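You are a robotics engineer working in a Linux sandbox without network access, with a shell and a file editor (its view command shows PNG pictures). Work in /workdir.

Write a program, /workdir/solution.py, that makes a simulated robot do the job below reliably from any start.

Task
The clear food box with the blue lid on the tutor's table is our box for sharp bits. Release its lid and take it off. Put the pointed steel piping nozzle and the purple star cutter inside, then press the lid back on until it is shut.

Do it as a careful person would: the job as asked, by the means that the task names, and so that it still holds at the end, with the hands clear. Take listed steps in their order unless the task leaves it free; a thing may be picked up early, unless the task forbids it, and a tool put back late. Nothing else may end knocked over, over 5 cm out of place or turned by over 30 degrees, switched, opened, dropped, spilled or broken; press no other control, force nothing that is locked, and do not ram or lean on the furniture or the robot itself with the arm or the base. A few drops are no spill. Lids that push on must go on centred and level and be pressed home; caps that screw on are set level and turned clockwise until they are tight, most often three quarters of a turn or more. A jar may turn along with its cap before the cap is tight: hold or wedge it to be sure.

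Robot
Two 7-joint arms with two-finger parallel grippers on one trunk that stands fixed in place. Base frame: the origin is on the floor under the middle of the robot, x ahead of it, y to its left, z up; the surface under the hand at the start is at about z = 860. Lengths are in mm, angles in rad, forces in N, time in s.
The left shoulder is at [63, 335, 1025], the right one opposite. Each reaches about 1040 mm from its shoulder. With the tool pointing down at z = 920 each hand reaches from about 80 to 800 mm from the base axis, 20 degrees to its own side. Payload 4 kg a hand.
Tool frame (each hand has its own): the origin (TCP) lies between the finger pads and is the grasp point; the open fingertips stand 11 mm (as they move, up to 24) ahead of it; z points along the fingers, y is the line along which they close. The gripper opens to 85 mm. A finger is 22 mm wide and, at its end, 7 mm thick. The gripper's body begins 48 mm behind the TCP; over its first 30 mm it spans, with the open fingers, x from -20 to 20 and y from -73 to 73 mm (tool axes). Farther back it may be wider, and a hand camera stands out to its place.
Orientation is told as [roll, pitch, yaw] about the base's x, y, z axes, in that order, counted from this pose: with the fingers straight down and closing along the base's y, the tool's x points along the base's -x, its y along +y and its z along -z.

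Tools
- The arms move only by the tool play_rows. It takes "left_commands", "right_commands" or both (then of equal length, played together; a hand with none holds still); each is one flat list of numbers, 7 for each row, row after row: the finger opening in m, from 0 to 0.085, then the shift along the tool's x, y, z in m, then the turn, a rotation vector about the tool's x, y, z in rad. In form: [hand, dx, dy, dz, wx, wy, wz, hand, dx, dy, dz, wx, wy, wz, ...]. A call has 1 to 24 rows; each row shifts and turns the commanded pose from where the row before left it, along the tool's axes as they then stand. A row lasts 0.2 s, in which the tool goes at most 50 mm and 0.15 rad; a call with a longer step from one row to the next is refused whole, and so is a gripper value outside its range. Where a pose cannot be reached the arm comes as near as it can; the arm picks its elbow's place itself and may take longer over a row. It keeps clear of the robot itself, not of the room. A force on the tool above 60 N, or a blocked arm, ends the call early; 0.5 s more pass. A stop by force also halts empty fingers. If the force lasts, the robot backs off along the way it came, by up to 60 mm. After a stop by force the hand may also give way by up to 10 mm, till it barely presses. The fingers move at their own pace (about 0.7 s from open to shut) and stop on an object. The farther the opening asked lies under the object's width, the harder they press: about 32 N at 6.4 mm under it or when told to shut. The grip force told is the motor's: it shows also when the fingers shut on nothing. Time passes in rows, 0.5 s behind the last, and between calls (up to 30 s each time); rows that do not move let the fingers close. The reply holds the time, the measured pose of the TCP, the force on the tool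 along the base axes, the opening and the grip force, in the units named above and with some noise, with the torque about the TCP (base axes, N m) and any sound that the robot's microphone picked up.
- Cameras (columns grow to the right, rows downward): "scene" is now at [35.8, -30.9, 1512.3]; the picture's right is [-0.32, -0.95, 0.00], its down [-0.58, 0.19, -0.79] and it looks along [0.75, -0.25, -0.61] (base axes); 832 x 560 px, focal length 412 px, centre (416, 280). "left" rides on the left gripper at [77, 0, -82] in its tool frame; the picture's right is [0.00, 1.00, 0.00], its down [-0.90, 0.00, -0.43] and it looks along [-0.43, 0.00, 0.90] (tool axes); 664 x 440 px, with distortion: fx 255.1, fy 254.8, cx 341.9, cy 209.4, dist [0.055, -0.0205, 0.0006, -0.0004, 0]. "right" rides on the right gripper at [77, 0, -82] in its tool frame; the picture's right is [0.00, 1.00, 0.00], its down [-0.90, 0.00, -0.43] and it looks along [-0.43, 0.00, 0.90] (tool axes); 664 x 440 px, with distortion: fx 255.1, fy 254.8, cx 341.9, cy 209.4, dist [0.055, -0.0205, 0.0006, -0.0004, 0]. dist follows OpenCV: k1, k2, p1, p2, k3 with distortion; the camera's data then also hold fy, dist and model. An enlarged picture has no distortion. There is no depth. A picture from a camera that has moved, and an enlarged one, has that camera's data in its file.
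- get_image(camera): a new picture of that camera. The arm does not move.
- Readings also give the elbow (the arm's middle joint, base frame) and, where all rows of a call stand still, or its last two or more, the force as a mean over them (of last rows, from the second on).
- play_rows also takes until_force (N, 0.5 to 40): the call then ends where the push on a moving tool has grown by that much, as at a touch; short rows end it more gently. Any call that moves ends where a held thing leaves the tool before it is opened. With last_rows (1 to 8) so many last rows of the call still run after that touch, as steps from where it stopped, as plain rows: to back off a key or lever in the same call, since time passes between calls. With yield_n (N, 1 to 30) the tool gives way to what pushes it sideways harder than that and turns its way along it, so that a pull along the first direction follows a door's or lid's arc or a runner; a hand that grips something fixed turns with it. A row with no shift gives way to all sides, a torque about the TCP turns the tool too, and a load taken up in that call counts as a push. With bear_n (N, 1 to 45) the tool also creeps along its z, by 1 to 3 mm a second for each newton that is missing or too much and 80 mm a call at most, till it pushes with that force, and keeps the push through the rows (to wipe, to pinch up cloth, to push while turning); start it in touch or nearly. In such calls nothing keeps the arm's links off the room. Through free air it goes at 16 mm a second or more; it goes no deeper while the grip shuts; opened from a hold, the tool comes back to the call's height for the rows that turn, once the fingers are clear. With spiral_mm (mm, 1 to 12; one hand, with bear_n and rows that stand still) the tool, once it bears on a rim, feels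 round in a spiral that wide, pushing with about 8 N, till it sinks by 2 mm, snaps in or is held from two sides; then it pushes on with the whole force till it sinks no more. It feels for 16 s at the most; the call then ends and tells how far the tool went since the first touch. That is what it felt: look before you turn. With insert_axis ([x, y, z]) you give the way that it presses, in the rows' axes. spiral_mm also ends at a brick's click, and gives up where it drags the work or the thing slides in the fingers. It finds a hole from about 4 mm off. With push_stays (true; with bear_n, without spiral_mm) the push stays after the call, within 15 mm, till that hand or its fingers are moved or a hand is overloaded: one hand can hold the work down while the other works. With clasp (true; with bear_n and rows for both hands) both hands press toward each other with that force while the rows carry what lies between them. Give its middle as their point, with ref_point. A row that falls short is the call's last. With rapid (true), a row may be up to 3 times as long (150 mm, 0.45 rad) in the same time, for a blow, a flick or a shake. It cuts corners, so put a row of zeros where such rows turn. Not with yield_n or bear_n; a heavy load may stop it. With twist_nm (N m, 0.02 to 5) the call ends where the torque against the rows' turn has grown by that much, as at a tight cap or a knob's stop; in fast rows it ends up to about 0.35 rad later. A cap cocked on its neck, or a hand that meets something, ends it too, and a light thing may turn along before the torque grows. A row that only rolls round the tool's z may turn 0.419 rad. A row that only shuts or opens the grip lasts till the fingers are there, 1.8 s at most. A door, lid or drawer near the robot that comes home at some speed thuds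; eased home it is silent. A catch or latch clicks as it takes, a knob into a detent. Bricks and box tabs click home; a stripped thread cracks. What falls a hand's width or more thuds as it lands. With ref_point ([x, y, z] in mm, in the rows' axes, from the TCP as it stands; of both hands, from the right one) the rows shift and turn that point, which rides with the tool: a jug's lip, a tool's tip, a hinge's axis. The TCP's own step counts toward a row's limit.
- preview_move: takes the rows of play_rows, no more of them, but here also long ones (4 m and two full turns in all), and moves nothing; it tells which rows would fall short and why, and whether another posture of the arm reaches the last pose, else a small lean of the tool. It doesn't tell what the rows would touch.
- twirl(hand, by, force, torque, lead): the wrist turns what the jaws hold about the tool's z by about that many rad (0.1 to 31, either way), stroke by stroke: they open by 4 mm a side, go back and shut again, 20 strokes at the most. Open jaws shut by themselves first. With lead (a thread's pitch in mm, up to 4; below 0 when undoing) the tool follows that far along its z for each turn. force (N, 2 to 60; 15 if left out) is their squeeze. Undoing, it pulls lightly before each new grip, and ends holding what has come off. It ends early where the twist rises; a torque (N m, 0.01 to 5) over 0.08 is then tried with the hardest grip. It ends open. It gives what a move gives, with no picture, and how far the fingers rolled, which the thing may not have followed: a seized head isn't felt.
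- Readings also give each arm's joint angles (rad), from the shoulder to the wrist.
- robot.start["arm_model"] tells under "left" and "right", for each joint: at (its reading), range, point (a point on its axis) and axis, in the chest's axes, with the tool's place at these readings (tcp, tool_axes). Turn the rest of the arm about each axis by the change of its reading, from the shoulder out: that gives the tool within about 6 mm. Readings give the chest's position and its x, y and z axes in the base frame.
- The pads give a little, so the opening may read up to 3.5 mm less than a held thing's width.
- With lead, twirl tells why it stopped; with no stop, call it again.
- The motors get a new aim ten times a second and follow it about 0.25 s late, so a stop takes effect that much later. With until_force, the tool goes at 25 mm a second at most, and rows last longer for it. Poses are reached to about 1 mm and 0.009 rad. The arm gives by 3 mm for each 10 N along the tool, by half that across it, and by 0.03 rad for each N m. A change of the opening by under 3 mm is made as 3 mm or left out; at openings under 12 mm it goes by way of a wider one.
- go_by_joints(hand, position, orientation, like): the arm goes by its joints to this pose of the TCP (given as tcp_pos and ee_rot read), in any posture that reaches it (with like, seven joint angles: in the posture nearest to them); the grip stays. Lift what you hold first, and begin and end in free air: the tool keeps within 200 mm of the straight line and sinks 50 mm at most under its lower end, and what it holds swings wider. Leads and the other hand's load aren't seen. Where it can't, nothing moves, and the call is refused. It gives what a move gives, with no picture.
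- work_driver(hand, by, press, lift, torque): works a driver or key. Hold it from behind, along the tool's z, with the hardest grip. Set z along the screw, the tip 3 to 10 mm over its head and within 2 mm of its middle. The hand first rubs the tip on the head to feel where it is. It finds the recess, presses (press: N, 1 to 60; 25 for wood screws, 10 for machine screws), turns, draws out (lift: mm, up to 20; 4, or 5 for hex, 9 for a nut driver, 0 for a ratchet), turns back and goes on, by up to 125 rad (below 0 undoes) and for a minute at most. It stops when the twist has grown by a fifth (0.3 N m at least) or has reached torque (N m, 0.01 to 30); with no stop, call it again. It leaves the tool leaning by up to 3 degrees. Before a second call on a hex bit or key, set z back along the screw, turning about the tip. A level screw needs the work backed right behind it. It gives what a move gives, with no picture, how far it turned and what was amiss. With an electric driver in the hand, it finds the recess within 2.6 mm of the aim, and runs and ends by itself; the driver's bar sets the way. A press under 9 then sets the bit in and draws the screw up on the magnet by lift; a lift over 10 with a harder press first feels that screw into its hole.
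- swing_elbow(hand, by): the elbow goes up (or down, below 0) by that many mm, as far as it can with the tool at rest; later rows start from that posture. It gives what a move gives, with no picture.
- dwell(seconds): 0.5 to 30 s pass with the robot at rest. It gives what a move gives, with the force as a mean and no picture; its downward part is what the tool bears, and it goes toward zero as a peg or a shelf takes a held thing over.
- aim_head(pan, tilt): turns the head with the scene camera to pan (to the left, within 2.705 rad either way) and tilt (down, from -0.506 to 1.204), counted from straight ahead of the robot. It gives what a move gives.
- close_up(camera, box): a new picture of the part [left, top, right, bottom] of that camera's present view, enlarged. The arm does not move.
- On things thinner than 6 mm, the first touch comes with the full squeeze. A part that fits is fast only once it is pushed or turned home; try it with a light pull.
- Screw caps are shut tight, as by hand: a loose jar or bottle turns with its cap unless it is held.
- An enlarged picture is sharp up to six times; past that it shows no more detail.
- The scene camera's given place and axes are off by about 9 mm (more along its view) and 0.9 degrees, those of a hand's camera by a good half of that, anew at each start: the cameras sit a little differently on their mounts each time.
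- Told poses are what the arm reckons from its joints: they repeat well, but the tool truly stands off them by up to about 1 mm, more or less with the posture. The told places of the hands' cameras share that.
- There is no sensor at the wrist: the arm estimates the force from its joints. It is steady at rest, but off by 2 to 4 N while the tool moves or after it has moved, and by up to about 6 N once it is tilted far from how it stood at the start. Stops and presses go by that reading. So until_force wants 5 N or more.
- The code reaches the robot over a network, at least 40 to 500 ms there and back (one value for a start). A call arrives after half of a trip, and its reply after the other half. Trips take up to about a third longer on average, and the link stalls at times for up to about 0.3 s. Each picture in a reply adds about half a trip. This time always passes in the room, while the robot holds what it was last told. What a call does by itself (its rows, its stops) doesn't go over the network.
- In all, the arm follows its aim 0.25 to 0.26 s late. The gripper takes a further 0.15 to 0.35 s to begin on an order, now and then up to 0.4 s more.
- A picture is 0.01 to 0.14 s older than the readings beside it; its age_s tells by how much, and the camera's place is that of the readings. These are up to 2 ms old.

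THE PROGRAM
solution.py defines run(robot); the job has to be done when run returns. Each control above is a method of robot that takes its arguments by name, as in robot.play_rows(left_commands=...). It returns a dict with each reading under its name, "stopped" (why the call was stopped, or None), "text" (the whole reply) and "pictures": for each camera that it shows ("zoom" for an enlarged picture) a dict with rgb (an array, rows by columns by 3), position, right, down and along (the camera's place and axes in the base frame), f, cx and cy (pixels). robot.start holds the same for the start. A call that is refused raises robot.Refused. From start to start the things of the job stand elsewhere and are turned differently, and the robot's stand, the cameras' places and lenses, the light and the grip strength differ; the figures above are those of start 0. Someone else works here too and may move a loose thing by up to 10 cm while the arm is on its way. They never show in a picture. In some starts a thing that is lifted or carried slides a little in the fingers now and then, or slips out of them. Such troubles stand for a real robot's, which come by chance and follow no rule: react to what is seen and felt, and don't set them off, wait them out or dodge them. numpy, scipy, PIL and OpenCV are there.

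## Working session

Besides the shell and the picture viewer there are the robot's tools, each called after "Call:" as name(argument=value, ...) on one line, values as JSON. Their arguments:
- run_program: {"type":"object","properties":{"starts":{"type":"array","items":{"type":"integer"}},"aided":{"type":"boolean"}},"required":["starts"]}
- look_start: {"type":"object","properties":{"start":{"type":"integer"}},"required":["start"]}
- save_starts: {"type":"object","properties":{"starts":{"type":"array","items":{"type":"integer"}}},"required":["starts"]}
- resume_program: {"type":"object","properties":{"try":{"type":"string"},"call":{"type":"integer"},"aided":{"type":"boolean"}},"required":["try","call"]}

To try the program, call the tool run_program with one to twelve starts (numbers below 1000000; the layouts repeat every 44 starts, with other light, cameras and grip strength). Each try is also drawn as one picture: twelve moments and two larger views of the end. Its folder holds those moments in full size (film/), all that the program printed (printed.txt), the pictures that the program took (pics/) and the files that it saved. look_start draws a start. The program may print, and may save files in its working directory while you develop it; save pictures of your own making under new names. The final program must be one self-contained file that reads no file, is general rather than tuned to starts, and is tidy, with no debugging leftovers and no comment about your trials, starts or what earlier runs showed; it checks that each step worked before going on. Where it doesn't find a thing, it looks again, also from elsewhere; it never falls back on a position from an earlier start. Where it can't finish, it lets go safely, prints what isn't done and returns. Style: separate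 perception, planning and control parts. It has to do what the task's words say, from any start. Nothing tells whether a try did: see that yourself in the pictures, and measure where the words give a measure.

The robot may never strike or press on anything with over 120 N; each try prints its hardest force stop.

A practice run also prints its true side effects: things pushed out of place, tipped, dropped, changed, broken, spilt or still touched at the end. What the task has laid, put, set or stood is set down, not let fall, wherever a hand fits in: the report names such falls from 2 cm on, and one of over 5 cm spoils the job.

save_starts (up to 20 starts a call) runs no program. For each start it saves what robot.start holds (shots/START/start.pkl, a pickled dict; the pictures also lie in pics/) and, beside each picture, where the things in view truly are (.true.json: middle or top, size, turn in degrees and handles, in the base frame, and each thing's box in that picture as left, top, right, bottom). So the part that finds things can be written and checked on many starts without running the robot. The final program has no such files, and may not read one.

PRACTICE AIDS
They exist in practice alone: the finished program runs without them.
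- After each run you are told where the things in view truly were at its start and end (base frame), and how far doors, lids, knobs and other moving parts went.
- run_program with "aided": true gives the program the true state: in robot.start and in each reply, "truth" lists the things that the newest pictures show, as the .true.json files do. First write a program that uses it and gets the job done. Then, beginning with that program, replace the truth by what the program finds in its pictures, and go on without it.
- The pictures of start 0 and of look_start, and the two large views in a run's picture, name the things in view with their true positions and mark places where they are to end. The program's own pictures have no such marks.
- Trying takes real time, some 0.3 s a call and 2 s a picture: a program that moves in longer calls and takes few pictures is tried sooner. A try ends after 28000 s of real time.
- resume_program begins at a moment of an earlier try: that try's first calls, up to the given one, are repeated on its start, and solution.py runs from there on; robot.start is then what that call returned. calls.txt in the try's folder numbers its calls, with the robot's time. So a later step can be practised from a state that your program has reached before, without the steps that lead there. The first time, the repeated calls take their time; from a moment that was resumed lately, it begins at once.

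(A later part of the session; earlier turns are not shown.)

Call:
run_program(starts=[3000,3001,3002,3003,3004,3005,3006,3007,3008,3009,3010,3011])

```text
start 3000: the program ran to its end; ended at 376 s after 225 calls; force stops 0; side effects: none; picture: runs/071_start3000/film.png
truly, at the start (base frame, mm): food box middle [680.0, 126.0, 890.0], turned 90.0 degrees; used piping nozzle middle [549.0, 104.0, 881.0], turned 86.0 degrees; star cookie cutter middle [606.0, -107.0, 870.0], turned 13.0 degrees; right tutor socket switch middle [322.0, 127.0, 931.0], turned to -7.0 degrees (shut -7.0, open 7.0); left tutor socket switch middle [322.0, 83.0, 931.0], turned to -7.0 degrees (shut -7.0, open 7.0); plain cookie middle [460.0, -24.0, 864.0], turned 90.0 degrees; lid middle [680.0, 126.0, 919.0], turned 90.0 degrees; two-tier marbled cake middle [575.0, 485.0, 991.0], turned 90.0 degrees
truly, at the end (base frame, mm): food box middle [691.0, 132.0, 890.0], turned 90.0 degrees; used piping nozzle middle [691.0, 183.0, 885.0], turned 96.0 degrees; star cookie cutter middle [692.0, 126.0, 874.0], turned 72.0 degrees; two-tier marbled cake middle [575.0, 485.0, 991.0], turned 90.0 degrees
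truly, parts that move: right tutor socket switch turns from -7 (shut) to 7 (open) degrees: -7 at the start, -7 to -7 on the way, -7 at the end; left tutor socket switch turns from -7 (shut) to 7 (open) degrees: -7 at the start, -7 to -7 on the way, -7 at the end
Done: both sharp bits are in the shut box.

start 3001: the program ran to its end; ended at 398 s after 200 calls; force stops 0; side effects: none; picture: runs/071_start3001/film.png
truly, at the start (base frame, mm): food box middle [665.0, -20.0, 890.0], turned 90.0 degrees; used piping nozzle middle [444.0, 133.0, 881.0], turned -32.0 degrees; star cookie cutter middle [520.0, -19.0, 870.0], turned 34.0 degrees; right tutor socket switch middle [272.0, 77.0, 931.0], turned to -7.0 degrees (shut -7.0, open 7.0); plain cookie middle [445.0, -170.0, 864.0], turned 90.0 degrees; left tutor socket switch middle [272.0, 33.0, 931.0], turned to -7.0 degrees (shut -7.0, open 7.0); lid middle [665.0, -20.0, 919.0], turned 90.0 degrees; two-tier marbled cake middle [525.0, 435.0, 991.0], turned 90.0 degrees
truly, at the end (base frame, mm): food box middle [677.0, -13.0, 890.0], turned 90.0 degrees; used piping nozzle middle [676.0, 37.0, 885.0], turned -43.0 degrees; star cookie cutter middle [673.0, -21.0, 874.0], turned -1.0 degrees; two-tier marbled cake middle [525.0, 435.0, 991.0], turned 90.0 degrees
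truly, parts that move: right tutor socket switch turns from -7 (shut) to 7 (open) degrees: -7 at the start, -7 to -7 on the way, -7 at the end; left tutor socket switch turns from -7 (shut) to 7 (open) degrees: -7 at the start, -7 to -7 on the way, -7 at the end
Done: both sharp bits are in the shut box.

start 3002: the program ran to its end; ended at 468 s after 253 calls; force stops 0; side effects: none; picture: runs/071_start3002/film.png
truly, at the start (base frame, mm): food box middle [630.0, 33.0, 890.0], turned 90.0 degrees; used piping nozzle middle [569.0, 175.0, 881.0], turned -37.0 degrees; star cookie cutter middle [591.0, -143.0, 870.0], turned 48.0 degrees; right tutor socket switch middle [272.0, 77.0, 931.0], turned to -7.0 degrees (shut -7.0, open 7.0); left tutor socket switch middle [272.0, 33.0, 931.0], turned to -7.0 degrees (shut -7.0, open 7.0); two-tier marbled cake middle [525.0, 435.0, 991.0], turned 90.0 degrees; plain cookie middle [410.0, -117.0, 864.0], turned 90.0 degrees; lid middle [630.0, 33.0, 919.0], turned 90.0 degrees
truly, at the end (base frame, mm): food box middle [641.0, 35.0, 890.0], turned 88.0 degrees; used piping nozzle middle [643.0, 83.0, 885.0], turned -49.0 degrees; star cookie cutter middle [643.0, 22.0, 874.0], turned 112.0 degrees; two-tier marbled cake middle [525.0, 435.0, 991.0], turned 90.0 degrees
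truly, parts that move: right tutor socket switch turns from -7 (shut) to 7 (open) degrees: -7 at the start, -7 to -7 on the way, -7 at the end; left tutor socket switch turns from -7 (shut) to 7 (open) degrees: -7 at the start, -7 to -7 on the way, -7 at the end
Trouble: the right fingers shut to 0 mm instead of 52.
Trouble: the lid has slid in the fingers.
Done: both sharp bits are in the shut box.

start 3003: the program ran to its end; ended at 331 s after 203 calls; force stops 0; side effects: none; picture: runs/071_start3003/film.png
truly, at the start (base frame, mm): food box middle [680.0, 91.0, 890.0], turned 90.0 degrees; used piping nozzle middle [745.0, 285.0, 881.0], turned -177.0 degrees; star cookie cutter middle [774.0, -227.0, 870.0], turned 158.0 degrees; right tutor socket switch middle [322.0, 127.0, 931.0], turned to -7.0 degrees (shut -7.0, open 7.0); left tutor socket switch middle [322.0, 83.0, 931.0], turned to -7.0 degrees (shut -7.0, open 7.0); plain cookie middle [460.0, -59.0, 864.0], turned 90.0 degrees
truly, at the end (base frame, mm): food box middle [689.0, 94.0, 890.0], turned 89.0 degrees; used piping nozzle middle [689.0, 43.0, 885.0], turned 145.0 degrees; star cookie cutter middle [688.0, 101.0, 874.0], turned 143.0 degrees; two-tier marbled cake middle [575.0, 485.0, 991.0], turned 90.0 degrees
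truly, parts that move: right tutor socket switch turns from -7 (shut) to 7 (open) degrees: -7 at the start, -7 to -7 on the way, -7 at the end; left tutor socket switch turns from -7 (shut) to 7 (open) degrees: -7 at the start, -7 to -7 on the way, -7 at the end
Done: both sharp bits are in the shut box.

start 3004: the program ran to its end; ended at 356 s after 212 calls; force stops 0; side effects: none; picture: runs/071_start3004/film.png
truly, at the start (base frame, mm): food box middle [630.0, -172.0, 890.0], turned 90.0 degrees; used piping nozzle middle [722.0, -109.0, 881.0], turned -58.0 degrees; star cookie cutter middle [519.0, -235.0, 870.0], turned -143.0 degrees; plain cookie middle [410.0, -322.0, 864.0], turned 90.0 degrees; left tutor socket switch middle [272.0, 33.0, 931.0], turned to -7.0 degrees (shut -7.0, open 7.0); right tutor socket switch middle [272.0, 77.0, 931.0], turned to -7.0 degrees (shut -7.0, open 7.0); lid middle [630.0, -172.0, 919.0], turned 90.0 degrees
truly, at the end (base frame, mm): food box middle [607.0, -256.0, 890.0], turned 88.0 degrees; used piping nozzle middle [608.0, -204.0, 885.0], turned 17.0 degrees; star cookie cutter middle [600.0, -264.0, 874.0], turned -146.0 degrees; two-tier marbled cake middle [525.0, 435.0, 991.0], turned 90.0 degrees; plain cookie middle [410.0, -322.0, 864.0], turned 90.0 degrees
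truly, parts that move: left tutor socket switch turns from -7 (shut) to 7 (open) degrees: -7 at the start, -7 to -7 on the way, -7 at the end; right tutor socket switch turns from -7 (shut) to 7 (open) degrees: -7 at the start, -7 to -7 on the way, -7 at the end
Done: both sharp bits are in the shut box.

start 3005: the program ran to its end; ended at 373 s after 227 calls; force stops 0; side effects: none; picture: runs/071_start3005/film.png
truly, at the start (base frame, mm): food box middle [711.0, -20.0, 890.0], turned 90.0 degrees; used piping nozzle middle [549.0, 226.0, 881.0], turned -112.0 degrees; star cookie cutter middle [663.0, -217.0, 870.0], turned 150.0 degrees; right tutor socket switch middle [272.0, 77.0, 931.0], turned to -7.0 degrees (shut -7.0, open 7.0); left tutor socket switch middle [272.0, 33.0, 931.0], turned to -7.0 degrees (shut -7.0, open 7.0); two-tier marbled cake middle [525.0, 435.0, 991.0], turned 90.0 degrees; plain cookie middle [491.0, -170.0, 864.0], turned 90.0 degrees; lid middle [711.0, -20.0, 919.0], turned 90.0 degrees
truly, at the end (base frame, mm): food box middle [718.0, -20.0, 890.0], turned 89.0 degrees; used piping nozzle middle [720.0, 27.0, 885.0], turned -72.0 degrees; star cookie cutter middle [717.0, -34.0, 874.0], turned -173.0 degrees; two-tier marbled cake middle [525.0, 435.0, 991.0], turned 90.0 degrees
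truly, parts that move: right tutor socket switch turns from -7 (shut) to 7 (open) degrees: -7 at the start, -7 to -7 on the way, -7 at the end; left tutor socket switch turns from -7 (shut) to 7 (open) degrees: -7 at the start, -7 to -7 on the way, -7 at the end
Trouble: the left hand lost what it held.
Done: both sharp bits are in the shut box.

start 3006: the program ran to its end; ended at 330 s after 202 calls; force stops 0; side effects: none; picture: runs/071_start3006/film.png
truly, at the start (base frame, mm): food box middle [680.0, 99.0, 890.0], turned 90.0 degrees; used piping nozzle middle [543.0, 186.0, 881.0], turned 160.0 degrees; star cookie cutter middle [419.0, -213.0, 870.0], turned -121.0 degrees; left tutor socket switch middle [322.0, 183.0, 931.0], turned to -7.0 degrees (shut -7.0, open 7.0); right tutor socket switch middle [322.0, 227.0, 931.0], turned to -7.0 degrees (shut -7.0, open 7.0); plain cookie middle [460.0, -51.0, 864.0], turned 90.0 degrees; lid middle [680.0, 99.0, 919.0], turned 90.0 degrees
truly, at the end (base frame, mm): food box middle [692.0, 104.0, 890.0], turned 88.0 degrees; used piping nozzle middle [695.0, 155.0, 885.0], turned 166.0 degrees; star cookie cutter middle [694.0, 94.0, 874.0], turned -74.0 degrees; two-tier marbled cake middle [575.0, 585.0, 991.0], turned 90.0 degrees
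truly, parts that move: left tutor socket switch turns from -7 (shut) to 7 (open) degrees: -7 at the start, -7 to -7 on the way, -7 at the end; right tutor socket switch turns from -7 (shut) to 7 (open) degrees: -7 at the start, -7 to -7 on the way, -7 at the end
Done: both sharp bits are in the shut box.

start 3007: the program ran to its end; ended at 329 s after 204 calls; force stops 0; side effects: none; picture: runs/071_start3007/film.png
truly, at the start (base frame, mm): food box middle [630.0, -115.0, 890.0], turned 90.0 degrees; used piping nozzle middle [752.0, 193.0, 881.0], turned 97.0 degrees; star cookie cutter middle [528.0, -417.0, 870.0], turned 120.0 degrees; plain cookie middle [410.0, -265.0, 864.0], turned 90.0 degrees; right tutor socket switch middle [272.0, 77.0, 931.0], turned to -7.0 degrees (shut -7.0, open 7.0); left tutor socket switch middle [272.0, 33.0, 931.0], turned to -7.0 degrees (shut -7.0, open 7.0); lid middle [630.0, -115.0, 919.0], turned 90.0 degrees; two-tier marbled cake middle [525.0, 435.0, 991.0], turned 90.0 degrees
truly, at the end (base frame, mm): food box middle [643.0, -113.0, 890.0], turned 90.0 degrees; used piping nozzle middle [643.0, -67.0, 885.0], turned 95.0 degrees; star cookie cutter middle [644.0, -127.0, 874.0], turned 115.0 degrees; two-tier marbled cake middle [525.0, 435.0, 991.0], turned 90.0 degrees
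truly, parts that move: right tutor socket switch turns from -7 (shut) to 7 (open) degrees: -7 at the start, -7 to -7 on the way, -7 at the end; left tutor socket switch turns from -7 (shut) to 7 (open) degrees: -7 at the start, -7 to -7 on the way, -7 at the end
Done: both sharp bits are in the shut box.

start 3008: the program ran to its end; ended at 367 s after 220 calls; force stops 0; side effects: none; picture: runs/071_start3008/film.png
truly, at the start (base frame, mm): food box middle [785.0, -20.0, 890.0], turned 90.0 degrees; used piping nozzle middle [559.0, 144.0, 881.0], turned 26.0 degrees; star cookie cutter middle [689.0, -104.0, 870.0], turned -150.0 degrees; right tutor socket switch middle [272.0, 77.0, 931.0], turned to -7.0 degrees (shut -7.0, open 7.0); left tutor socket switch middle [272.0, 33.0, 931.0], turned to -7.0 degrees (shut -7.0, open 7.0); two-tier marbled cake middle [525.0, 435.0, 991.0], turned 90.0 degrees; plain cookie middle [565.0, -170.0, 864.0], turned 90.0 degrees
truly, at the end (base frame, mm): food box middle [792.0, -7.0, 890.0], turned 90.0 degrees; used piping nozzle middle [794.0, -48.0, 885.0], turned 47.0 degrees; star cookie cutter middle [800.0, 2.0, 874.0], turned -116.0 degrees; two-tier marbled cake middle [525.0, 435.0, 991.0], turned 90.0 degrees
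truly, parts that move: right tutor socket switch turns from -7 (shut) to 7 (open) degrees: -7 at the start, -7 to -7 on the way, -7 at the end; left tutor socket switch turns from -7 (shut) to 7 (open) degrees: -7 at the start, -7 to -7 on the way, -7 at the end
Done: both sharp bits are in the shut box.

start 3009: the program ran to its end; ended at 184 s after 134 calls; force stops 0; side effects: none; picture: runs/071_start3009/film.png
truly, at the start (base frame, mm): food box middle [783.0, 30.0, 890.0], turned 90.0 degrees; used piping nozzle middle [680.0, 71.0, 881.0], turned 89.0 degrees; star cookie cutter middle [633.0, -337.0, 870.0], turned -26.0 degrees; right tutor socket switch middle [272.0, 127.0, 931.0], turned to -7.0 degrees (shut -7.0, open 7.0); left tutor socket switch middle [272.0, 83.0, 931.0], turned to -7.0 degrees (shut -7.0, open 7.0); plain cookie middle [563.0, -120.0, 864.0], turned 90.0 degrees; two-tier marbled cake middle [525.0, 485.0, 991.0], turned 90.0 degrees
truly, at the end (base frame, mm): food box middle [777.0, 45.0, 890.0], turned 105.0 degrees; used piping nozzle middle [680.0, 71.0, 881.0], turned 89.0 degrees; star cookie cutter middle [633.0, -337.0, 870.0], turned -26.0 degrees; two-tier marbled cake middle [525.0, 485.0, 991.0], turned 90.0 degrees
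truly, parts that move: right tutor socket switch turns from -7 (shut) to 7 (open) degrees: -7 at the start, -7 to -7 on the way, -7 at the end; left tutor socket switch turns from -7 (shut) to 7 (open) degrees: -7 at the start, -7 to -7 on the way, -7 at the end
Trouble: the right fingers shut to 68 mm instead of 77.
Trouble: no hand has a free route.
Trouble: no hand has a free route.
Trouble: no hand has a free route.
Trouble: no hand has a free route.
Trouble: no hand has a free route.
Trouble: no hand has a free route.
Trouble: no hand has a free route.
Trouble: no hand has a free route.
Trouble: no hand has a free route.
Trouble: no hand has a free route.
Trouble: no hand has a free route.
Trouble: no hand has a free route.
Trouble: no hand has a free route.
Not done: the nozzle is not in the box, the star is not in the box, the lid is not shut.

start 3010: the program ran to its end; ended at 712 s after 404 calls; force stops 0; side effects: none; picture: runs/071_start3010/film.png
truly, at the start (base frame, mm): food box middle [691.0, -70.0, 890.0], turned 90.0 degrees; used piping nozzle middle [643.0, 198.0, 881.0], turned -157.0 degrees; star cookie cutter middle [746.0, -251.0, 870.0], turned 58.0 degrees; plain cookie middle [471.0, -220.0, 864.0], turned 90.0 degrees; right tutor socket switch middle [272.0, 27.0, 931.0], turned to -7.0 degrees (shut -7.0, open 7.0); left tutor socket switch middle [272.0, -17.0, 931.0], turned to -7.0 degrees (shut -7.0, open 7.0); lid middle [691.0, -70.0, 919.0], turned 90.0 degrees; two-tier marbled cake middle [525.0, 385.0, 991.0], turned 90.0 degrees
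truly, at the end (base frame, mm): 
truly, parts that move: right tutor socket switch turns from -7 (shut) to 7 (open) degrees: -7 at the start, -7 to -7 on the way, -7 at the end; left tutor socket switch turns from -7 (shut) to 7 (open) degrees: -7 at the start, -7 to -7 on the way, -7 at the end
Trouble: the left fingers shut to 0 mm instead of 21.
Trouble: the left fingers shut to 0 mm instead of 21.
Trouble: the left fingers shut to 0 mm instead of 21.
Trouble: the left fingers shut to 0 mm instead of 21.
Trouble: the left hand does not see the lid.
Trouble: the left fingers shut to 0 mm instead of 21.
Trouble: the lid does not stay in its place.
Trouble: the left hand does not see the lid.
Trouble: the left fingers shut to 0 mm instead of 21.
Trouble: the left fingers shut to 0 mm instead of 21.
Trouble: the left fingers shut to 0 mm instead of 21.
Trouble: the left hand does not see the lid.
Trouble: the left fingers shut to 0 mm instead of 21.
Not done: the nozzle is not in the box, the star is not in the box, the lid is not shut.

start 3011: the program ran to its end; ended at 614 s after 317 calls; force stops 0; side effects: none; picture: runs/071_start3011/film.png
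truly, at the start (base frame, mm): food box middle [680.0, -155.0, 890.0], turned 90.0 degrees; used piping nozzle middle [607.0, -187.0, 881.0], turned 174.0 degrees; star cookie cutter middle [541.0, -115.0, 870.0], turned -29.0 degrees; left tutor socket switch middle [322.0, 83.0, 931.0], turned to -7.0 degrees (shut -7.0, open 7.0); right tutor socket switch middle [322.0, 127.0, 931.0], turned to -7.0 degrees (shut -7.0, open 7.0); plain cookie middle [460.0, -305.0, 864.0], turned 90.0 degrees; lid middle [680.0, -155.0, 919.0], turned 90.0 degrees
truly, at the end (base frame, mm): food box middle [681.0, -153.0, 890.0], turned 90.0 degrees; used piping nozzle middle [607.0, -187.0, 881.0], turned 174.0 degrees; star cookie cutter middle [541.0, -115.0, 870.0], turned -29.0 degrees; lid middle [566.0, 43.0, 909.0], turned 137.0 degrees; left tutor socket switch middle [322.0, 83.0, 931.0], turned to -7.0 degrees (shut -7.0, open 7.0); right tutor socket switch middle [322.0, 127.0, 931.0], turned to -7.0 degrees (shut -7.0, open 7.0); plain cookie middle [460.0, -305.0, 864.0], turned 90.0 degrees; two-tier marbled cake middle [575.0, 485.0, 991.0], turned 90.0 degrees
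truly, parts that move: left tutor socket switch turns from -7 (shut) to 7 (open) degrees: -7 at the start, -7 to -7 on the way, -7 at the end; right tutor socket switch turns from -7 (shut) to 7 (open) degrees: -7 at the start, -7 to -7 on the way, -7 at the end
Trouble: the left hand does not see the lid.
Trouble: the left hand does not see the lid.
Trouble: the left hand does not see the lid.
Trouble: the right hand does not see the lid.
Trouble: the left hand does not see the lid.
Trouble: the right hand does not see the lid.
Trouble: the lid is not to be found.
Trouble: the left hand does not see the lid.
Trouble: the left hand does not see the lid.
Trouble: the left hand does not see the lid.
Trouble: the left hand does not see the lid.
Trouble: the left hand does not see the lid.
Trouble: the left hand does not see the lid.
Not done: the nozzle is not in the box, the star is not in the box, the lid is not shut.
```

```bash
cd /workdir; awk '$1>60 && $1<190' runs/071_start3009/log.txt | cut -c1-210 | head -90
```

```text
  62.2    #30 play r 3  [753.3, 20.2, 988.8] [-0.379, 0.188, 2.267] F [0.1, -1.2, -2.0] M [0.16, -0.09, 0.11] gap 85.3  
  62.2       fit lid [1.0, 1.0, 1.0]
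  67.5    #32 play r 19  [753.3, 22.3, 988.6] [0.382, 0.187, -1.744] F [0.6, -1.7, -1.0] M [0.27, 0.04, 0.21] gap 85.3  
  67.5       fit lid [1.0, 1.0, 1.0]
  67.5  =  mount [ 0.1  3.4 -4.9  8.9  4.1  5.7] (784.6 28.5 911.0 y89.7 t0.0) misfit 0.68 [1.0, 1.0, 1.0, 1.0] None
  70.6    #34 go_b r 0  [660.4, -403.8, 1134.1] [0.167, 0.229, -2.803] F [-0.1, -1.1, -2.9] M [0.04, -0.15, 0.07] gap 85.3  
  73.1    #35 go_b r 0  [357.7, -579.2, 1221.5] [0.0, 0.145, 2.442] F [0.4, -0.4, -1.6] M [0.06, -0.05, -0.07] gap 85.3  
  73.1       fit lid [1.0, 1.0, 1.0]
  73.1  =  mount [  2.2   0.2 -14.3   7.7   3.5   2.4] (784.6 28.5 911.0 y89.8 t0.0) misfit 1.40 [1.0] None
  75.3 >> survey #39
  75.3       fit lid [1.0, 1.0, 1.0]
  75.3  =  lid scene (784.3 28.6 911.0 y90.4 t0.0)  truth None
  75.3  =  nozzle scene (682.9 69.2 860.0 y0.0 t0.0)  truth None
  75.3       fit star [0.75, 0.44]
  75.3  =  star scene (633.2 -335.0 860.0 y46.0 t0.0)  truth None
  75.3 >> open_box #43
  84.4    #44 go_b r 0  [781.8, -108.8, 953.8] [-0.002, 1.12, -1.607] F [-0.3, -3.3, -0.3] M [-0.02, 0.11, 0.35] gap 85.3  
  84.4  -  plan right cost 1.8 None [-0.08, 1.29, -0.0, 0.45, -1.12, 1.54, 1.74] [-0.09, 1.29, -0.02, 0.44, -1.1, 1.54, 1.74]
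  84.4       fit lid [0.88, 0.88, 0.87]
  84.4  =  lid right (784.7 28.8 911.0 y89.4 t0.0)  truth None
  87.1    #47 play r 4  [780.4, -90.1, 910.3] [-0.002, 1.122, -1.624] F [-0.4, -2.5, -0.7] M [0.24, 0.11, 0.25] gap 85.3  
  87.1       fit lid [0.84, 0.84, 0.84]
  87.1  =  lid right (784.4 28.7 911.0 y89.4 t0.0)  truth None
  89.0    #50 play r 1  [780.3, -90.4, 910.4] [-0.002, 1.122, -1.624] F [-0.5, -2.4, -0.6] M [0.23, 0.1, 0.24] gap 85.3  
  89.9    #51 play r 1  [780.3, -90.4, 910.4] [-0.002, 1.122, -1.624] F [-0.5, -2.6, -0.6] M [0.24, 0.11, 0.25] gap 85.3  
  93.2    #52 play r 13  [783.3, -32.1, 881.7] [-0.004, 1.122, -1.624] F [-0.5, -2.2, -2.5] M [0.27, 0.07, 0.29] gap 85.3  
  95.0    #53 play r 1  [783.6, -32.3, 882.4] [-0.002, 1.113, -1.625] F [-0.5, -2.9, -1.9] M [0.28, -0.01, 0.29] gap 77.1  
  96.5    #54 play l 1  [358.0, 579.3, 1221.2] [0.004, 0.142, -2.438] F [-0.9, 0.5, -0.7] M [0.02, -0.04, -0.07] gap 40.5  
  99.8    #55 go_b l 0  [531.9, 536.0, 1273.6] [-0.812, 0.538, 3.007] F [0.9, 0.0, -1.7] M [0.43, 0.14, -0.27] gap 40.5  
 103.2    #56 go_b l 0  [659.5, 29.6, 974.9] [-0.967, 0.002, 1.557] F [-0.5, -0.6, -0.6] M [0.26, -0.08, -0.01] gap 40.5  
 103.2  -  plan left cost 0.9 None [0.71, 0.59, 0.0, 1.77, 1.67, 0.56, -0.56] [0.7, 0.59, -0.01, 1.77, 1.67, 0.56, -0.56]
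 103.2       fit lid [0.84, 0.84, 0.84]
 103.2  =  lid left (784.2 29.6 911.0 y89.9 t0.0)  truth None
 105.5    #59 play l 3  [690.5, 30.8, 955.9] [-0.974, 0.002, 1.576] F [-0.3, -0.3, 0.8] M [0.08, 0.15, -0.09] gap 40.5  
 106.3    #60 play l 1  [689.6, 28.8, 955.2] [-0.974, 0.0, 1.566] F [-0.1, -0.6, 1.0] M [0.24, 0.24, -0.05] gap 40.5  
 109.0    #61 play l 10  [726.3, 30.4, 928.9] [-0.965, -0.007, 1.566] F [-0.6, 1.2, 1.1] M [-0.03, 0.08, -0.17] gap 40.5  
 110.3    #62 play l 1  [726.6, 30.3, 930.1] [-0.965, -0.005, 1.567] F [-0.8, 0.9, 2.6] M [-0.01, 0.03, -0.15] gap 20.9  
 111.5    #63 play l 2  [726.4, 30.4, 930.9] [-0.964, -0.005, 1.567] F [0.5, 0.4, -0.9] M [0.08, 0.13, -0.15] gap 20.9  
 112.5    #64 play l 2  [726.5, 30.2, 932.4] [-0.961, -0.007, 1.567] F [0.2, 0.3, -3.3] M [0.17, 0.2, -0.24] gap 20.4  
 113.6    #65 play l 2  [726.7, 30.0, 936.8] [-0.964, -0.005, 1.566] F [-1.0, -0.6, -1.7] M [0.1, 0.31, -0.13] gap 20.4  ['heard: pop']
 114.9    #66 play r 1  [782.7, -32.3, 882.5] [0.014, 1.114, -1.604] F [-0.4, -1.8, -1.1] M [0.13, 0.25, 0.33] gap 85.3  
 116.7    #67 play l 6  [722.3, 30.6, 929.8] [-1.23, -0.007, 1.567] F [-2.1, 3.1, -1.2] M [0.26, 0.51, -0.24] gap 20.4  
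 118.0    #68 play l 3  [711.1, 29.0, 932.9] [-1.253, 0.011, 1.567] F [0.7, 0.6, -1.7] M [0.2, 0.01, -0.27] gap 20.4  
 119.8    #69 play r 1  [783.5, -32.4, 882.1] [0.005, 1.114, -1.622] F [-0.5, -2.1, -0.4] M [0.1, 0.26, 0.26] gap 68.5  
 119.8 PRINT Trouble: the right fingers shut to 68 mm instead of 77.
 119.8 >> let_go #69
 121.2    #70 play l 24 {'until_force': 5.0} [711.7, 31.1, 925.6] [-1.262, 0.014, 1.574] F [1.2, 1.8, 0.2] M [0.01, 0.21, -0.03] gap 20.4 STOP stopped in row 4 (left hand): the force on the tool changed by as m
 122.5    #71 play l 24 {'until_force': 5.0} [712.1, 30.7, 924.3] [-1.265, 0.012, 1.571] F [2.1, 1.8, 0.4] M [0.13, 0.15, 0.12] gap 20.4 STOP stopped in row 3 (left hand): the force on the tool changed by as mu
 124.3    #72 play l 1  [710.9, 29.5, 924.6] [-1.251, 0.007, 1.569] F [-0.1, 0.9, 1.0] M [0.15, 0.14, -0.32] gap 28.8  
 127.8    #73 play l 14  [649.1, 30.3, 944.8] [-1.251, 0.007, 1.567] F [0.3, -0.2, 0.1] M [0.29, 0.06, -0.14] gap 28.8  
 128.8    #74 play l 2  [648.9, 30.3, 974.4] [-1.253, 0.007, 1.567] F [0.5, 0.1, -0.2] M [0.08, 0.1, -0.2] gap 28.8  
 130.2    #75 play r 24 {'until_force': 5.0} [784.5, -34.5, 878.6] [0.023, 1.11, -1.614] F [1.4, -2.4, 1.7] M [0.07, 0.29, 0.58] gap 62.0 STOP stopped in row 3 (right hand): the force on the tool changed by as 
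 131.3    #76 play r 24 {'until_force': 5.0} [784.1, -33.8, 878.9] [0.025, 1.11, -1.613] F [-0.1, -2.0, 0.9] M [0.0, 0.21, 0.42] gap 62.0 STOP stopped in row 3 (right hand): the force on the tool changed by as 
 132.7    #77 play r 1  [784.1, -33.8, 878.8] [0.025, 1.11, -1.613] F [-0.4, -2.4, -0.8] M [0.04, 0.08, 0.37] gap 70.8  
 136.2    #78 play r 14  [780.7, -90.6, 907.3] [0.026, 1.11, -1.611] F [-1.8, -0.9, -1.5] M [0.09, 0.17, 0.09] gap 70.8  
 137.4    #79 play r 3  [780.3, -90.2, 937.1] [0.025, 1.108, -1.613] F [-0.3, -1.4, -2.0] M [0.22, 0.07, 0.21] gap 70.8  
 141.4    #80 go_b l 0  [486.2, 572.8, 1261.8] [-0.986, 0.503, -3.105] F [0.2, -0.6, 0.1] M [0.45, 0.12, -0.14] gap 28.8  
 145.4    #81 go_b l 0  [358.5, 579.1, 1221.0] [-0.004, 0.143, -2.445] F [-0.7, 0.9, 0.6] M [-0.14, -0.02, -0.16] gap 28.8  
 151.4    #82 go_b r 0  [358.0, -579.5, 1221.4] [-0.003, 0.143, 2.444] F [1.2, 1.2, -2.6] M [-0.15, 0.23, -0.07] gap 70.8  
 151.4 >> survey #82
 151.4       fit lid [1.0, 1.0, 1.0]
 151.4  =  lid scene (784.3 43.7 907.6 y105.6 t0.3)  truth None
 151.4  =  nozzle scene (683.4 69.2 860.0 y0.0 t0.0)  truth None
 151.4       fit star [0.73, 0.46]
 151.4  =  star scene (633.2 -334.9 860.0 y46.0 t0.0)  truth None
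 151.4 >> open_box #86
 151.4 >> make_room #86
 151.4 >> slide #86
 151.4 PRINT Trouble: no hand has a free route.
 151.4 >> let_go #86
 151.4 >> survey #86
 151.4       fit lid [1.0, 1.0, 1.0]
 151.4  =  lid scene (784.2 43.7 907.6 y105.6 t0.3)  truth None
 151.4  =  nozzle scene (683.4 69.3 860.0 y0.0 t0.0)  truth None
 151.4       fit star [0.74, 0.47]
 151.4  =  star scene (633.2 -334.9 860.0 y45.9 t0.0)  truth None
 151.4 >> open_box #90
 151.4 >> make_room #90
 151.4 >> slide #90
 151.4 PRINT Trouble: no hand has a free route.
 151.4 >> let_go #90
 151.4 >> survey #90
 151.4       fit lid [1.0, 1.0, 1.0]
 151.4  =  lid scene (784.3 43.7 907.6 y105.6 t0.3)  truth None
 151.4  =  nozzle scene (683.4 69.3 860.0 y0.0 t0.0)  truth None
 151.4       fit star [0.74, 0.47]
 151.4  =  star scene (633.2 -335.0 860.0 y45.9 t0.0)  truth None
 151.4 >> open_box #94
 151.4 >> make_room #94
 151.4 >> slide #94
```

View /workdir/runs/071_start3009/film.png

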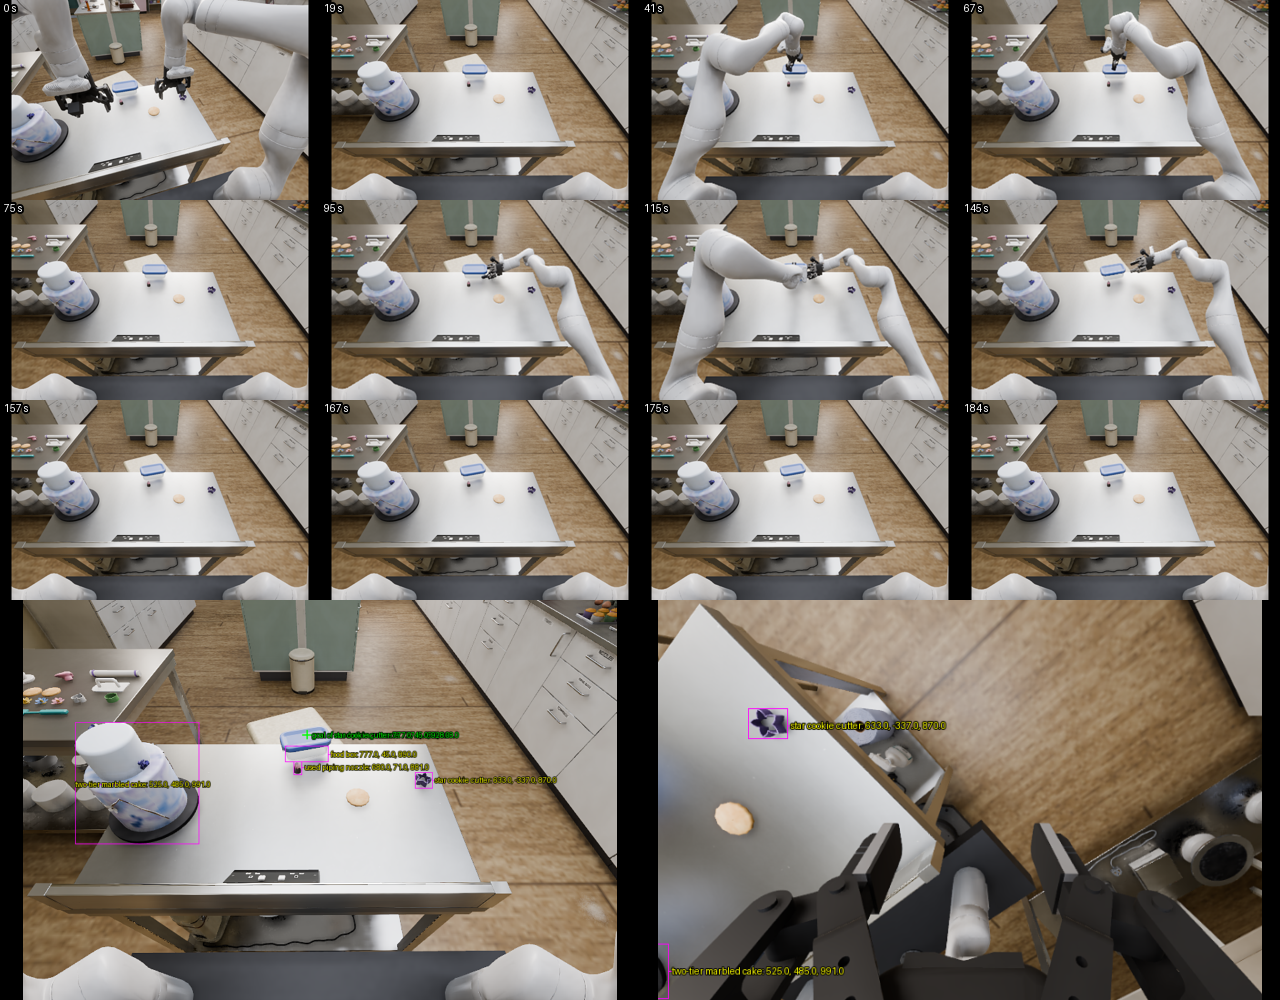

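```bash
cd /workdir; awk '/>> open_box/{f=1} f' runs/071_start3010/log.txt | cut -c1-200 | head -75
```

```text
  71.4 >> open_box #42
  81.2    #43 go_b r 0  [693.9, -204.7, 960.2] [-0.009, 1.047, -1.567] F [-3.8, -1.1, -0.6] M [0.36, -0.44, -0.18] gap 85.2  
  81.2  -  plan right cost 1.4 None [-0.22, 1.04, -0.0, 0.93, -1.01, 1.56, 2.03] [-0.24, 1.04, -0.04, 0.92, -0.97, 1.55, 2.01]
  81.2       fit lid [0.94, 0.94, 0.94]
  81.2  =  lid right (692.5 -71.2 911.0 y90.0 t0.0)  truth None
  83.5    #46 play r 4  [693.3, -187.6, 915.4] [0.007, 1.056, -1.562] F [-3.7, -0.2, 1.0] M [-0.12, -0.42, 0.02] gap 85.2  
  83.5       fit lid [0.94, 0.94, 0.94]
  83.5  =  lid right (692.3 -70.9 911.0 y89.9 t0.0)  truth None
  85.1    #49 play r 1  [692.0, -188.0, 915.3] [0.007, 1.049, -1.569] F [-3.1, -1.1, -0.3] M [0.2, -0.37, 0.0] gap 85.2  
  85.9    #50 play r 1  [691.8, -187.8, 915.6] [-0.01, 1.049, -1.585] F [-2.5, -0.2, -1.6] M [0.47, -0.41, 0.08] gap 85.2  
  89.3    #51 play r 14  [692.1, -129.4, 883.1] [0.005, 1.051, -1.569] F [-2.8, -1.1, -0.4] M [0.19, -0.45, 0.04] gap 85.2  
  91.0    #52 play r 1  [692.1, -130.6, 883.3] [0.005, 1.051, -1.561] F [-3.2, 0.0, 0.3] M [-0.03, -0.55, -0.2] gap 77.2  
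  92.4    #53 play l 1  [357.8, 579.4, 1221.2] [0.0, 0.141, -2.445] F [0.2, 0.3, -3.1] M [-0.06, 0.08, -0.07] gap 40.0  
  95.7    #54 go_b l 0  [464.6, 448.4, 1325.0] [-0.775, 0.548, 2.946] F [2.5, 2.8, -3.7] M [-0.34, 0.39, -0.25] gap 40.0  
  98.8    #55 go_b l 0  [567.1, -70.8, 974.0] [-0.976, -0.002, 1.571] F [2.2, 0.1, -2.3] M [-0.27, 0.04, -0.14] gap 40.0  
  98.8  -  plan left cost 0.6 None [0.69, 0.69, -0.5, 1.69, 1.61, 1.05, -0.54] [0.72, 0.68, -0.45, 1.7, 1.6, 1.03, -0.55]
  98.8       fit lid [0.96, 0.96, 0.96]
  98.8  =  lid left (691.4 -69.4 911.0 y90.2 t0.0)  truth None
 100.8    #58 play l 3  [598.3, -69.3, 955.9] [-0.967, 0.0, 1.571] F [0.0, 0.5, -2.5] M [-0.49, -0.21, -0.09] gap 40.0  
 101.6    #59 play l 1  [596.9, -70.5, 955.7] [-0.967, 0.0, 1.569] F [1.0, 0.5, -2.7] M [-0.46, -0.12, -0.09] gap 40.0  
 104.2    #60 play l 10  [633.5, -68.2, 929.6] [-0.972, 0.0, 1.578] F [1.3, 0.8, -2.2] M [-0.4, 0.13, -0.14] gap 40.0  
 105.4    #61 play l 1  [633.3, -68.3, 929.8] [-0.972, 0.0, 1.578] F [1.9, 0.8, -1.5] M [-0.37, 0.32, -0.1] gap 20.4  
 106.4    #62 play l 2  [633.4, -68.3, 930.7] [-0.969, -0.002, 1.578] F [1.6, 0.2, -3.9] M [-0.31, 0.3, -0.04] gap 20.4  
 108.1    #63 play l 2  [633.8, -68.4, 933.3] [-0.971, 0.0, 1.579] F [0.9, -0.3, -3.0] M [-0.35, -0.01, 0.14] gap 20.4  ['heard: pop']
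 109.3    #64 play r 1  [691.9, -130.0, 883.1] [0.005, 1.054, -1.566] F [-3.2, 0.3, -0.8] M [0.24, -0.42, 0.03] gap 85.2  
 111.1    #65 play l 6  [630.3, -68.5, 931.0] [-1.241, -0.002, 1.576] F [0.8, 1.3, -3.9] M [-0.62, -0.43, -0.08] gap 20.4  
 113.0    #66 play l 3  [616.6, -68.5, 931.0] [-1.239, 0.007, 1.576] F [1.9, -0.1, -3.3] M [-0.46, -0.15, -0.07] gap 20.4  
 114.7    #67 play r 1  [691.9, -130.4, 883.4] [0.005, 1.054, -1.566] F [-3.2, 0.4, -0.6] M [0.24, -0.38, 0.06] gap 77.2  
 116.5    #68 play l 6 {'until_force': 10.0} [616.2, -67.9, 959.4] [-1.239, -0.002, 1.576] F [2.3, 0.9, -5.0] M [-0.47, -0.37, -0.4] gap 20.4  
 117.7    #69 play r 1  [691.9, -130.4, 883.3] [0.005, 1.054, -1.566] F [-3.2, 0.4, -0.8] M [0.24, -0.37, 0.08] gap 85.2  
 121.1    #70 play r 14  [691.7, -187.7, 916.0] [0.005, 1.054, -1.566] F [-2.2, 0.4, -1.4] M [0.3, -0.03, -0.03] gap 85.2  
 122.5    #71 play r 4  [691.7, -205.1, 960.2] [0.005, 1.046, -1.567] F [-3.1, 0.8, -2.0] M [0.41, -0.24, -0.29] gap 85.2  
 129.2    #72 go_b r 0  [357.5, -579.2, 1220.7] [-0.002, 0.142, 2.442] F [1.7, 1.2, 1.2] M [0.09, 0.51, 0.17] gap 85.2  
 129.2 >> lay_lid_down left #72
 129.2  =  in hand [ 2.2 -0.3 -0.3 -0.9  0.3  0. ] (677.2 -69.8 956.3 y-89.6 t14.5) None
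 130.6    #74 play l 1  [616.2, -68.1, 953.8] [-1.239, -0.004, 1.576] F [1.1, -0.3, -2.3] M [-0.31, 0.01, 0.07] gap 20.4  
 133.4    #75 play l 11  [484.2, 3.5, 961.8] [-0.986, 0.009, 2.269] F [4.8, 0.1, -2.8] M [-0.16, 0.36, 0.32] gap 20.4  
 136.6    #76 play l 13 {'until_force': 8.0} [484.8, 4.9, 900.7] [-0.988, 0.009, 2.267] F [3.1, 0.6, -3.1] M [-0.01, 0.32, -0.06] gap 20.0  
 137.5    #77 play l 10 {'until_force': 5.0} [485.6, 6.1, 903.2] [-0.997, 0.007, 2.269] F [2.1, 0.8, -0.2] M [0.05, 0.09, -0.18] gap 16.4 STOP stopped in row 1 (left hand): the force on the tool chang
 139.1    #78 play l 11 {'until_force': 5.0} [485.1, 5.3, 903.2] [-1.0, 0.009, 2.271] F [2.7, 3.0, -1.8] M [-0.05, -0.02, -0.3] gap 16.4 STOP stopped in row 5 (left hand): the force on the tool change
 140.6    #79 play l 2  [486.5, 6.7, 905.9] [-0.986, 0.002, 2.271] F [1.1, 2.2, -5.0] M [-0.26, -0.05, -0.42] gap 29.6  
 142.6    #80 play l 7  [471.0, -6.1, 906.9] [-0.986, 0.002, 2.269] F [3.6, 1.7, -4.3] M [-0.05, 0.22, -0.02] gap 29.6  
 144.4    #81 play l 6  [422.9, -46.8, 948.2] [-0.985, 0.003, 2.271] F [3.6, 1.6, -4.8] M [-0.09, 0.2, -0.04] gap 29.6  
 147.4    #82 go_b l 0  [429.8, 351.8, 1277.0] [-0.42, 0.391, -3.061] F [2.5, -0.7, -3.5] M [0.06, 0.38, -0.05] gap 29.6  
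 150.4    #83 go_b l 0  [358.2, 579.8, 1220.6] [-0.002, 0.145, -2.443] F [1.1, -0.4, -1.2] M [0.08, 0.33, 0.13] gap 29.6  
 150.4 >> survey #83
 150.4       fit lid [0.81, 0.86, 0.54]
 150.4  =  lid scene (510.0 9.6 867.1 y-50.4 t9.2)  truth None
 150.4  =  nozzle scene (646.1 198.0 860.0 y0.0 t0.0)  truth None
 150.4       fit star [0.72, 0.45]
 150.4  =  star scene (747.1 -252.8 860.0 y58.9 t0.0)  truth None
 150.4 >> park_lid #87
 150.4 >> take_lid #87
 156.9    #88 go_b l 0  [480.5, 323.7, 1213.6] [-0.424, 0.216, -3.14] F [1.4, 3.6, -3.9] M [-0.41, 0.4, -0.11] gap 29.6  
 159.7    #89 go_b l 0  [412.6, -74.7, 951.1] [-0.813, -0.03, 2.264] F [2.3, 2.7, -3.2] M [-0.45, 0.29, -0.13] gap 29.6  
 159.7  -  plan left cost 1.2 (530.4 40.3 870.0 y-50.0 t0.0) [1.0, 0.87, -0.5, 1.24, 1.03, 1.69, -0.74] [1.01, 0.87, -0.49, 1.24, 1.02, 1.69, -0.74]
 159.7       fit lid [0.35, 0.71, 0.35]
 159.7  =  lid left (512.3 17.1 870.0 y-52.1 t0.0)  truth None
 162.4    #92 play l 6  [450.3, -30.1, 891.6] [-0.974, 0.002, 2.231] F [1.0, -1.0, -1.5] M [0.02, 0.06, 0.0] gap 29.2  
 162.4       fit lid [0.51, 0.68, 0.68]
 162.4  =  lid left (515.9 17.0 870.0 y-52.1 t0.0)  truth None
 163.9    #94 play l 1  [458.8, -28.0, 893.7] [-0.972, 0.0, 2.231] F [-0.3, 0.2, -3.7] M [-0.09, -0.1, -0.18] gap 29.6  
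 164.7    #95 play l 1  [458.7, -27.5, 895.0] [-0.965, -0.005, 2.231] F [1.3, 0.2, -3.9] M [0.02, -0.13, -0.06] gap 29.6  
 166.1    #96 play l 4  [458.6, -27.6, 891.4] [-0.974, 0.002, 2.23] F [2.3, 0.6, -1.6] M [0.06, -0.01, 0.08] gap 29.2  
 169.5    #97 play l 14  [473.8, -15.3, 891.4] [-0.97, 0.002, 2.23] F [-1.0, -1.9, 0.7] M [-0.16, 0.08, -0.13] gap 29.2  
 170.7    #98 play l 1  [474.9, -14.7, 890.3] [-0.97, 0.002, 2.23] F [0.8, -0.5, -2.5] M [-0.2, 0.03, -0.17] gap 0.0  
 170.7 PRINT Trouble: the left fingers shut to 0 mm instead of 21.
 170.7 >> let_go #98
 174.1    #99 play l 14  [432.4, -47.8, 927.0] [-0.97, 0.004, 2.23] F [2.5, 1.7, -4.5] M [-0.04, 0.09, -0.13] gap 0.0  
 175.3    #100 play l 3  [432.0, -47.0, 956.2] [-0.969, 0.002, 2.231] F [1.5, 3.1, -4.4] M [-0.22, 0.16, -0.43] gap 0.0  
 178.3    #101 go_b l 0  [430.3, 356.1, 1280.9] [-0.431, 0.41, -3.081] F [3.6, 0.4, -4.4] M [0.17, 0.53, 0.01] gap 0.0  
 181.2    #102 go_b l 0  [357.8, 579.4, 1220.8] [0.0, 0.138, -2.44] F [1.4, 0.0, -1.0] M [-0.06, 0.3, -0.03] gap 0.0  
 181.2 >> survey #102
 181.2       fit lid [0.82, 0.86, 0.86]
 181.2  =  lid scene (531.6 25.9 866.4 y-50.4 t9.0)  truth None
```

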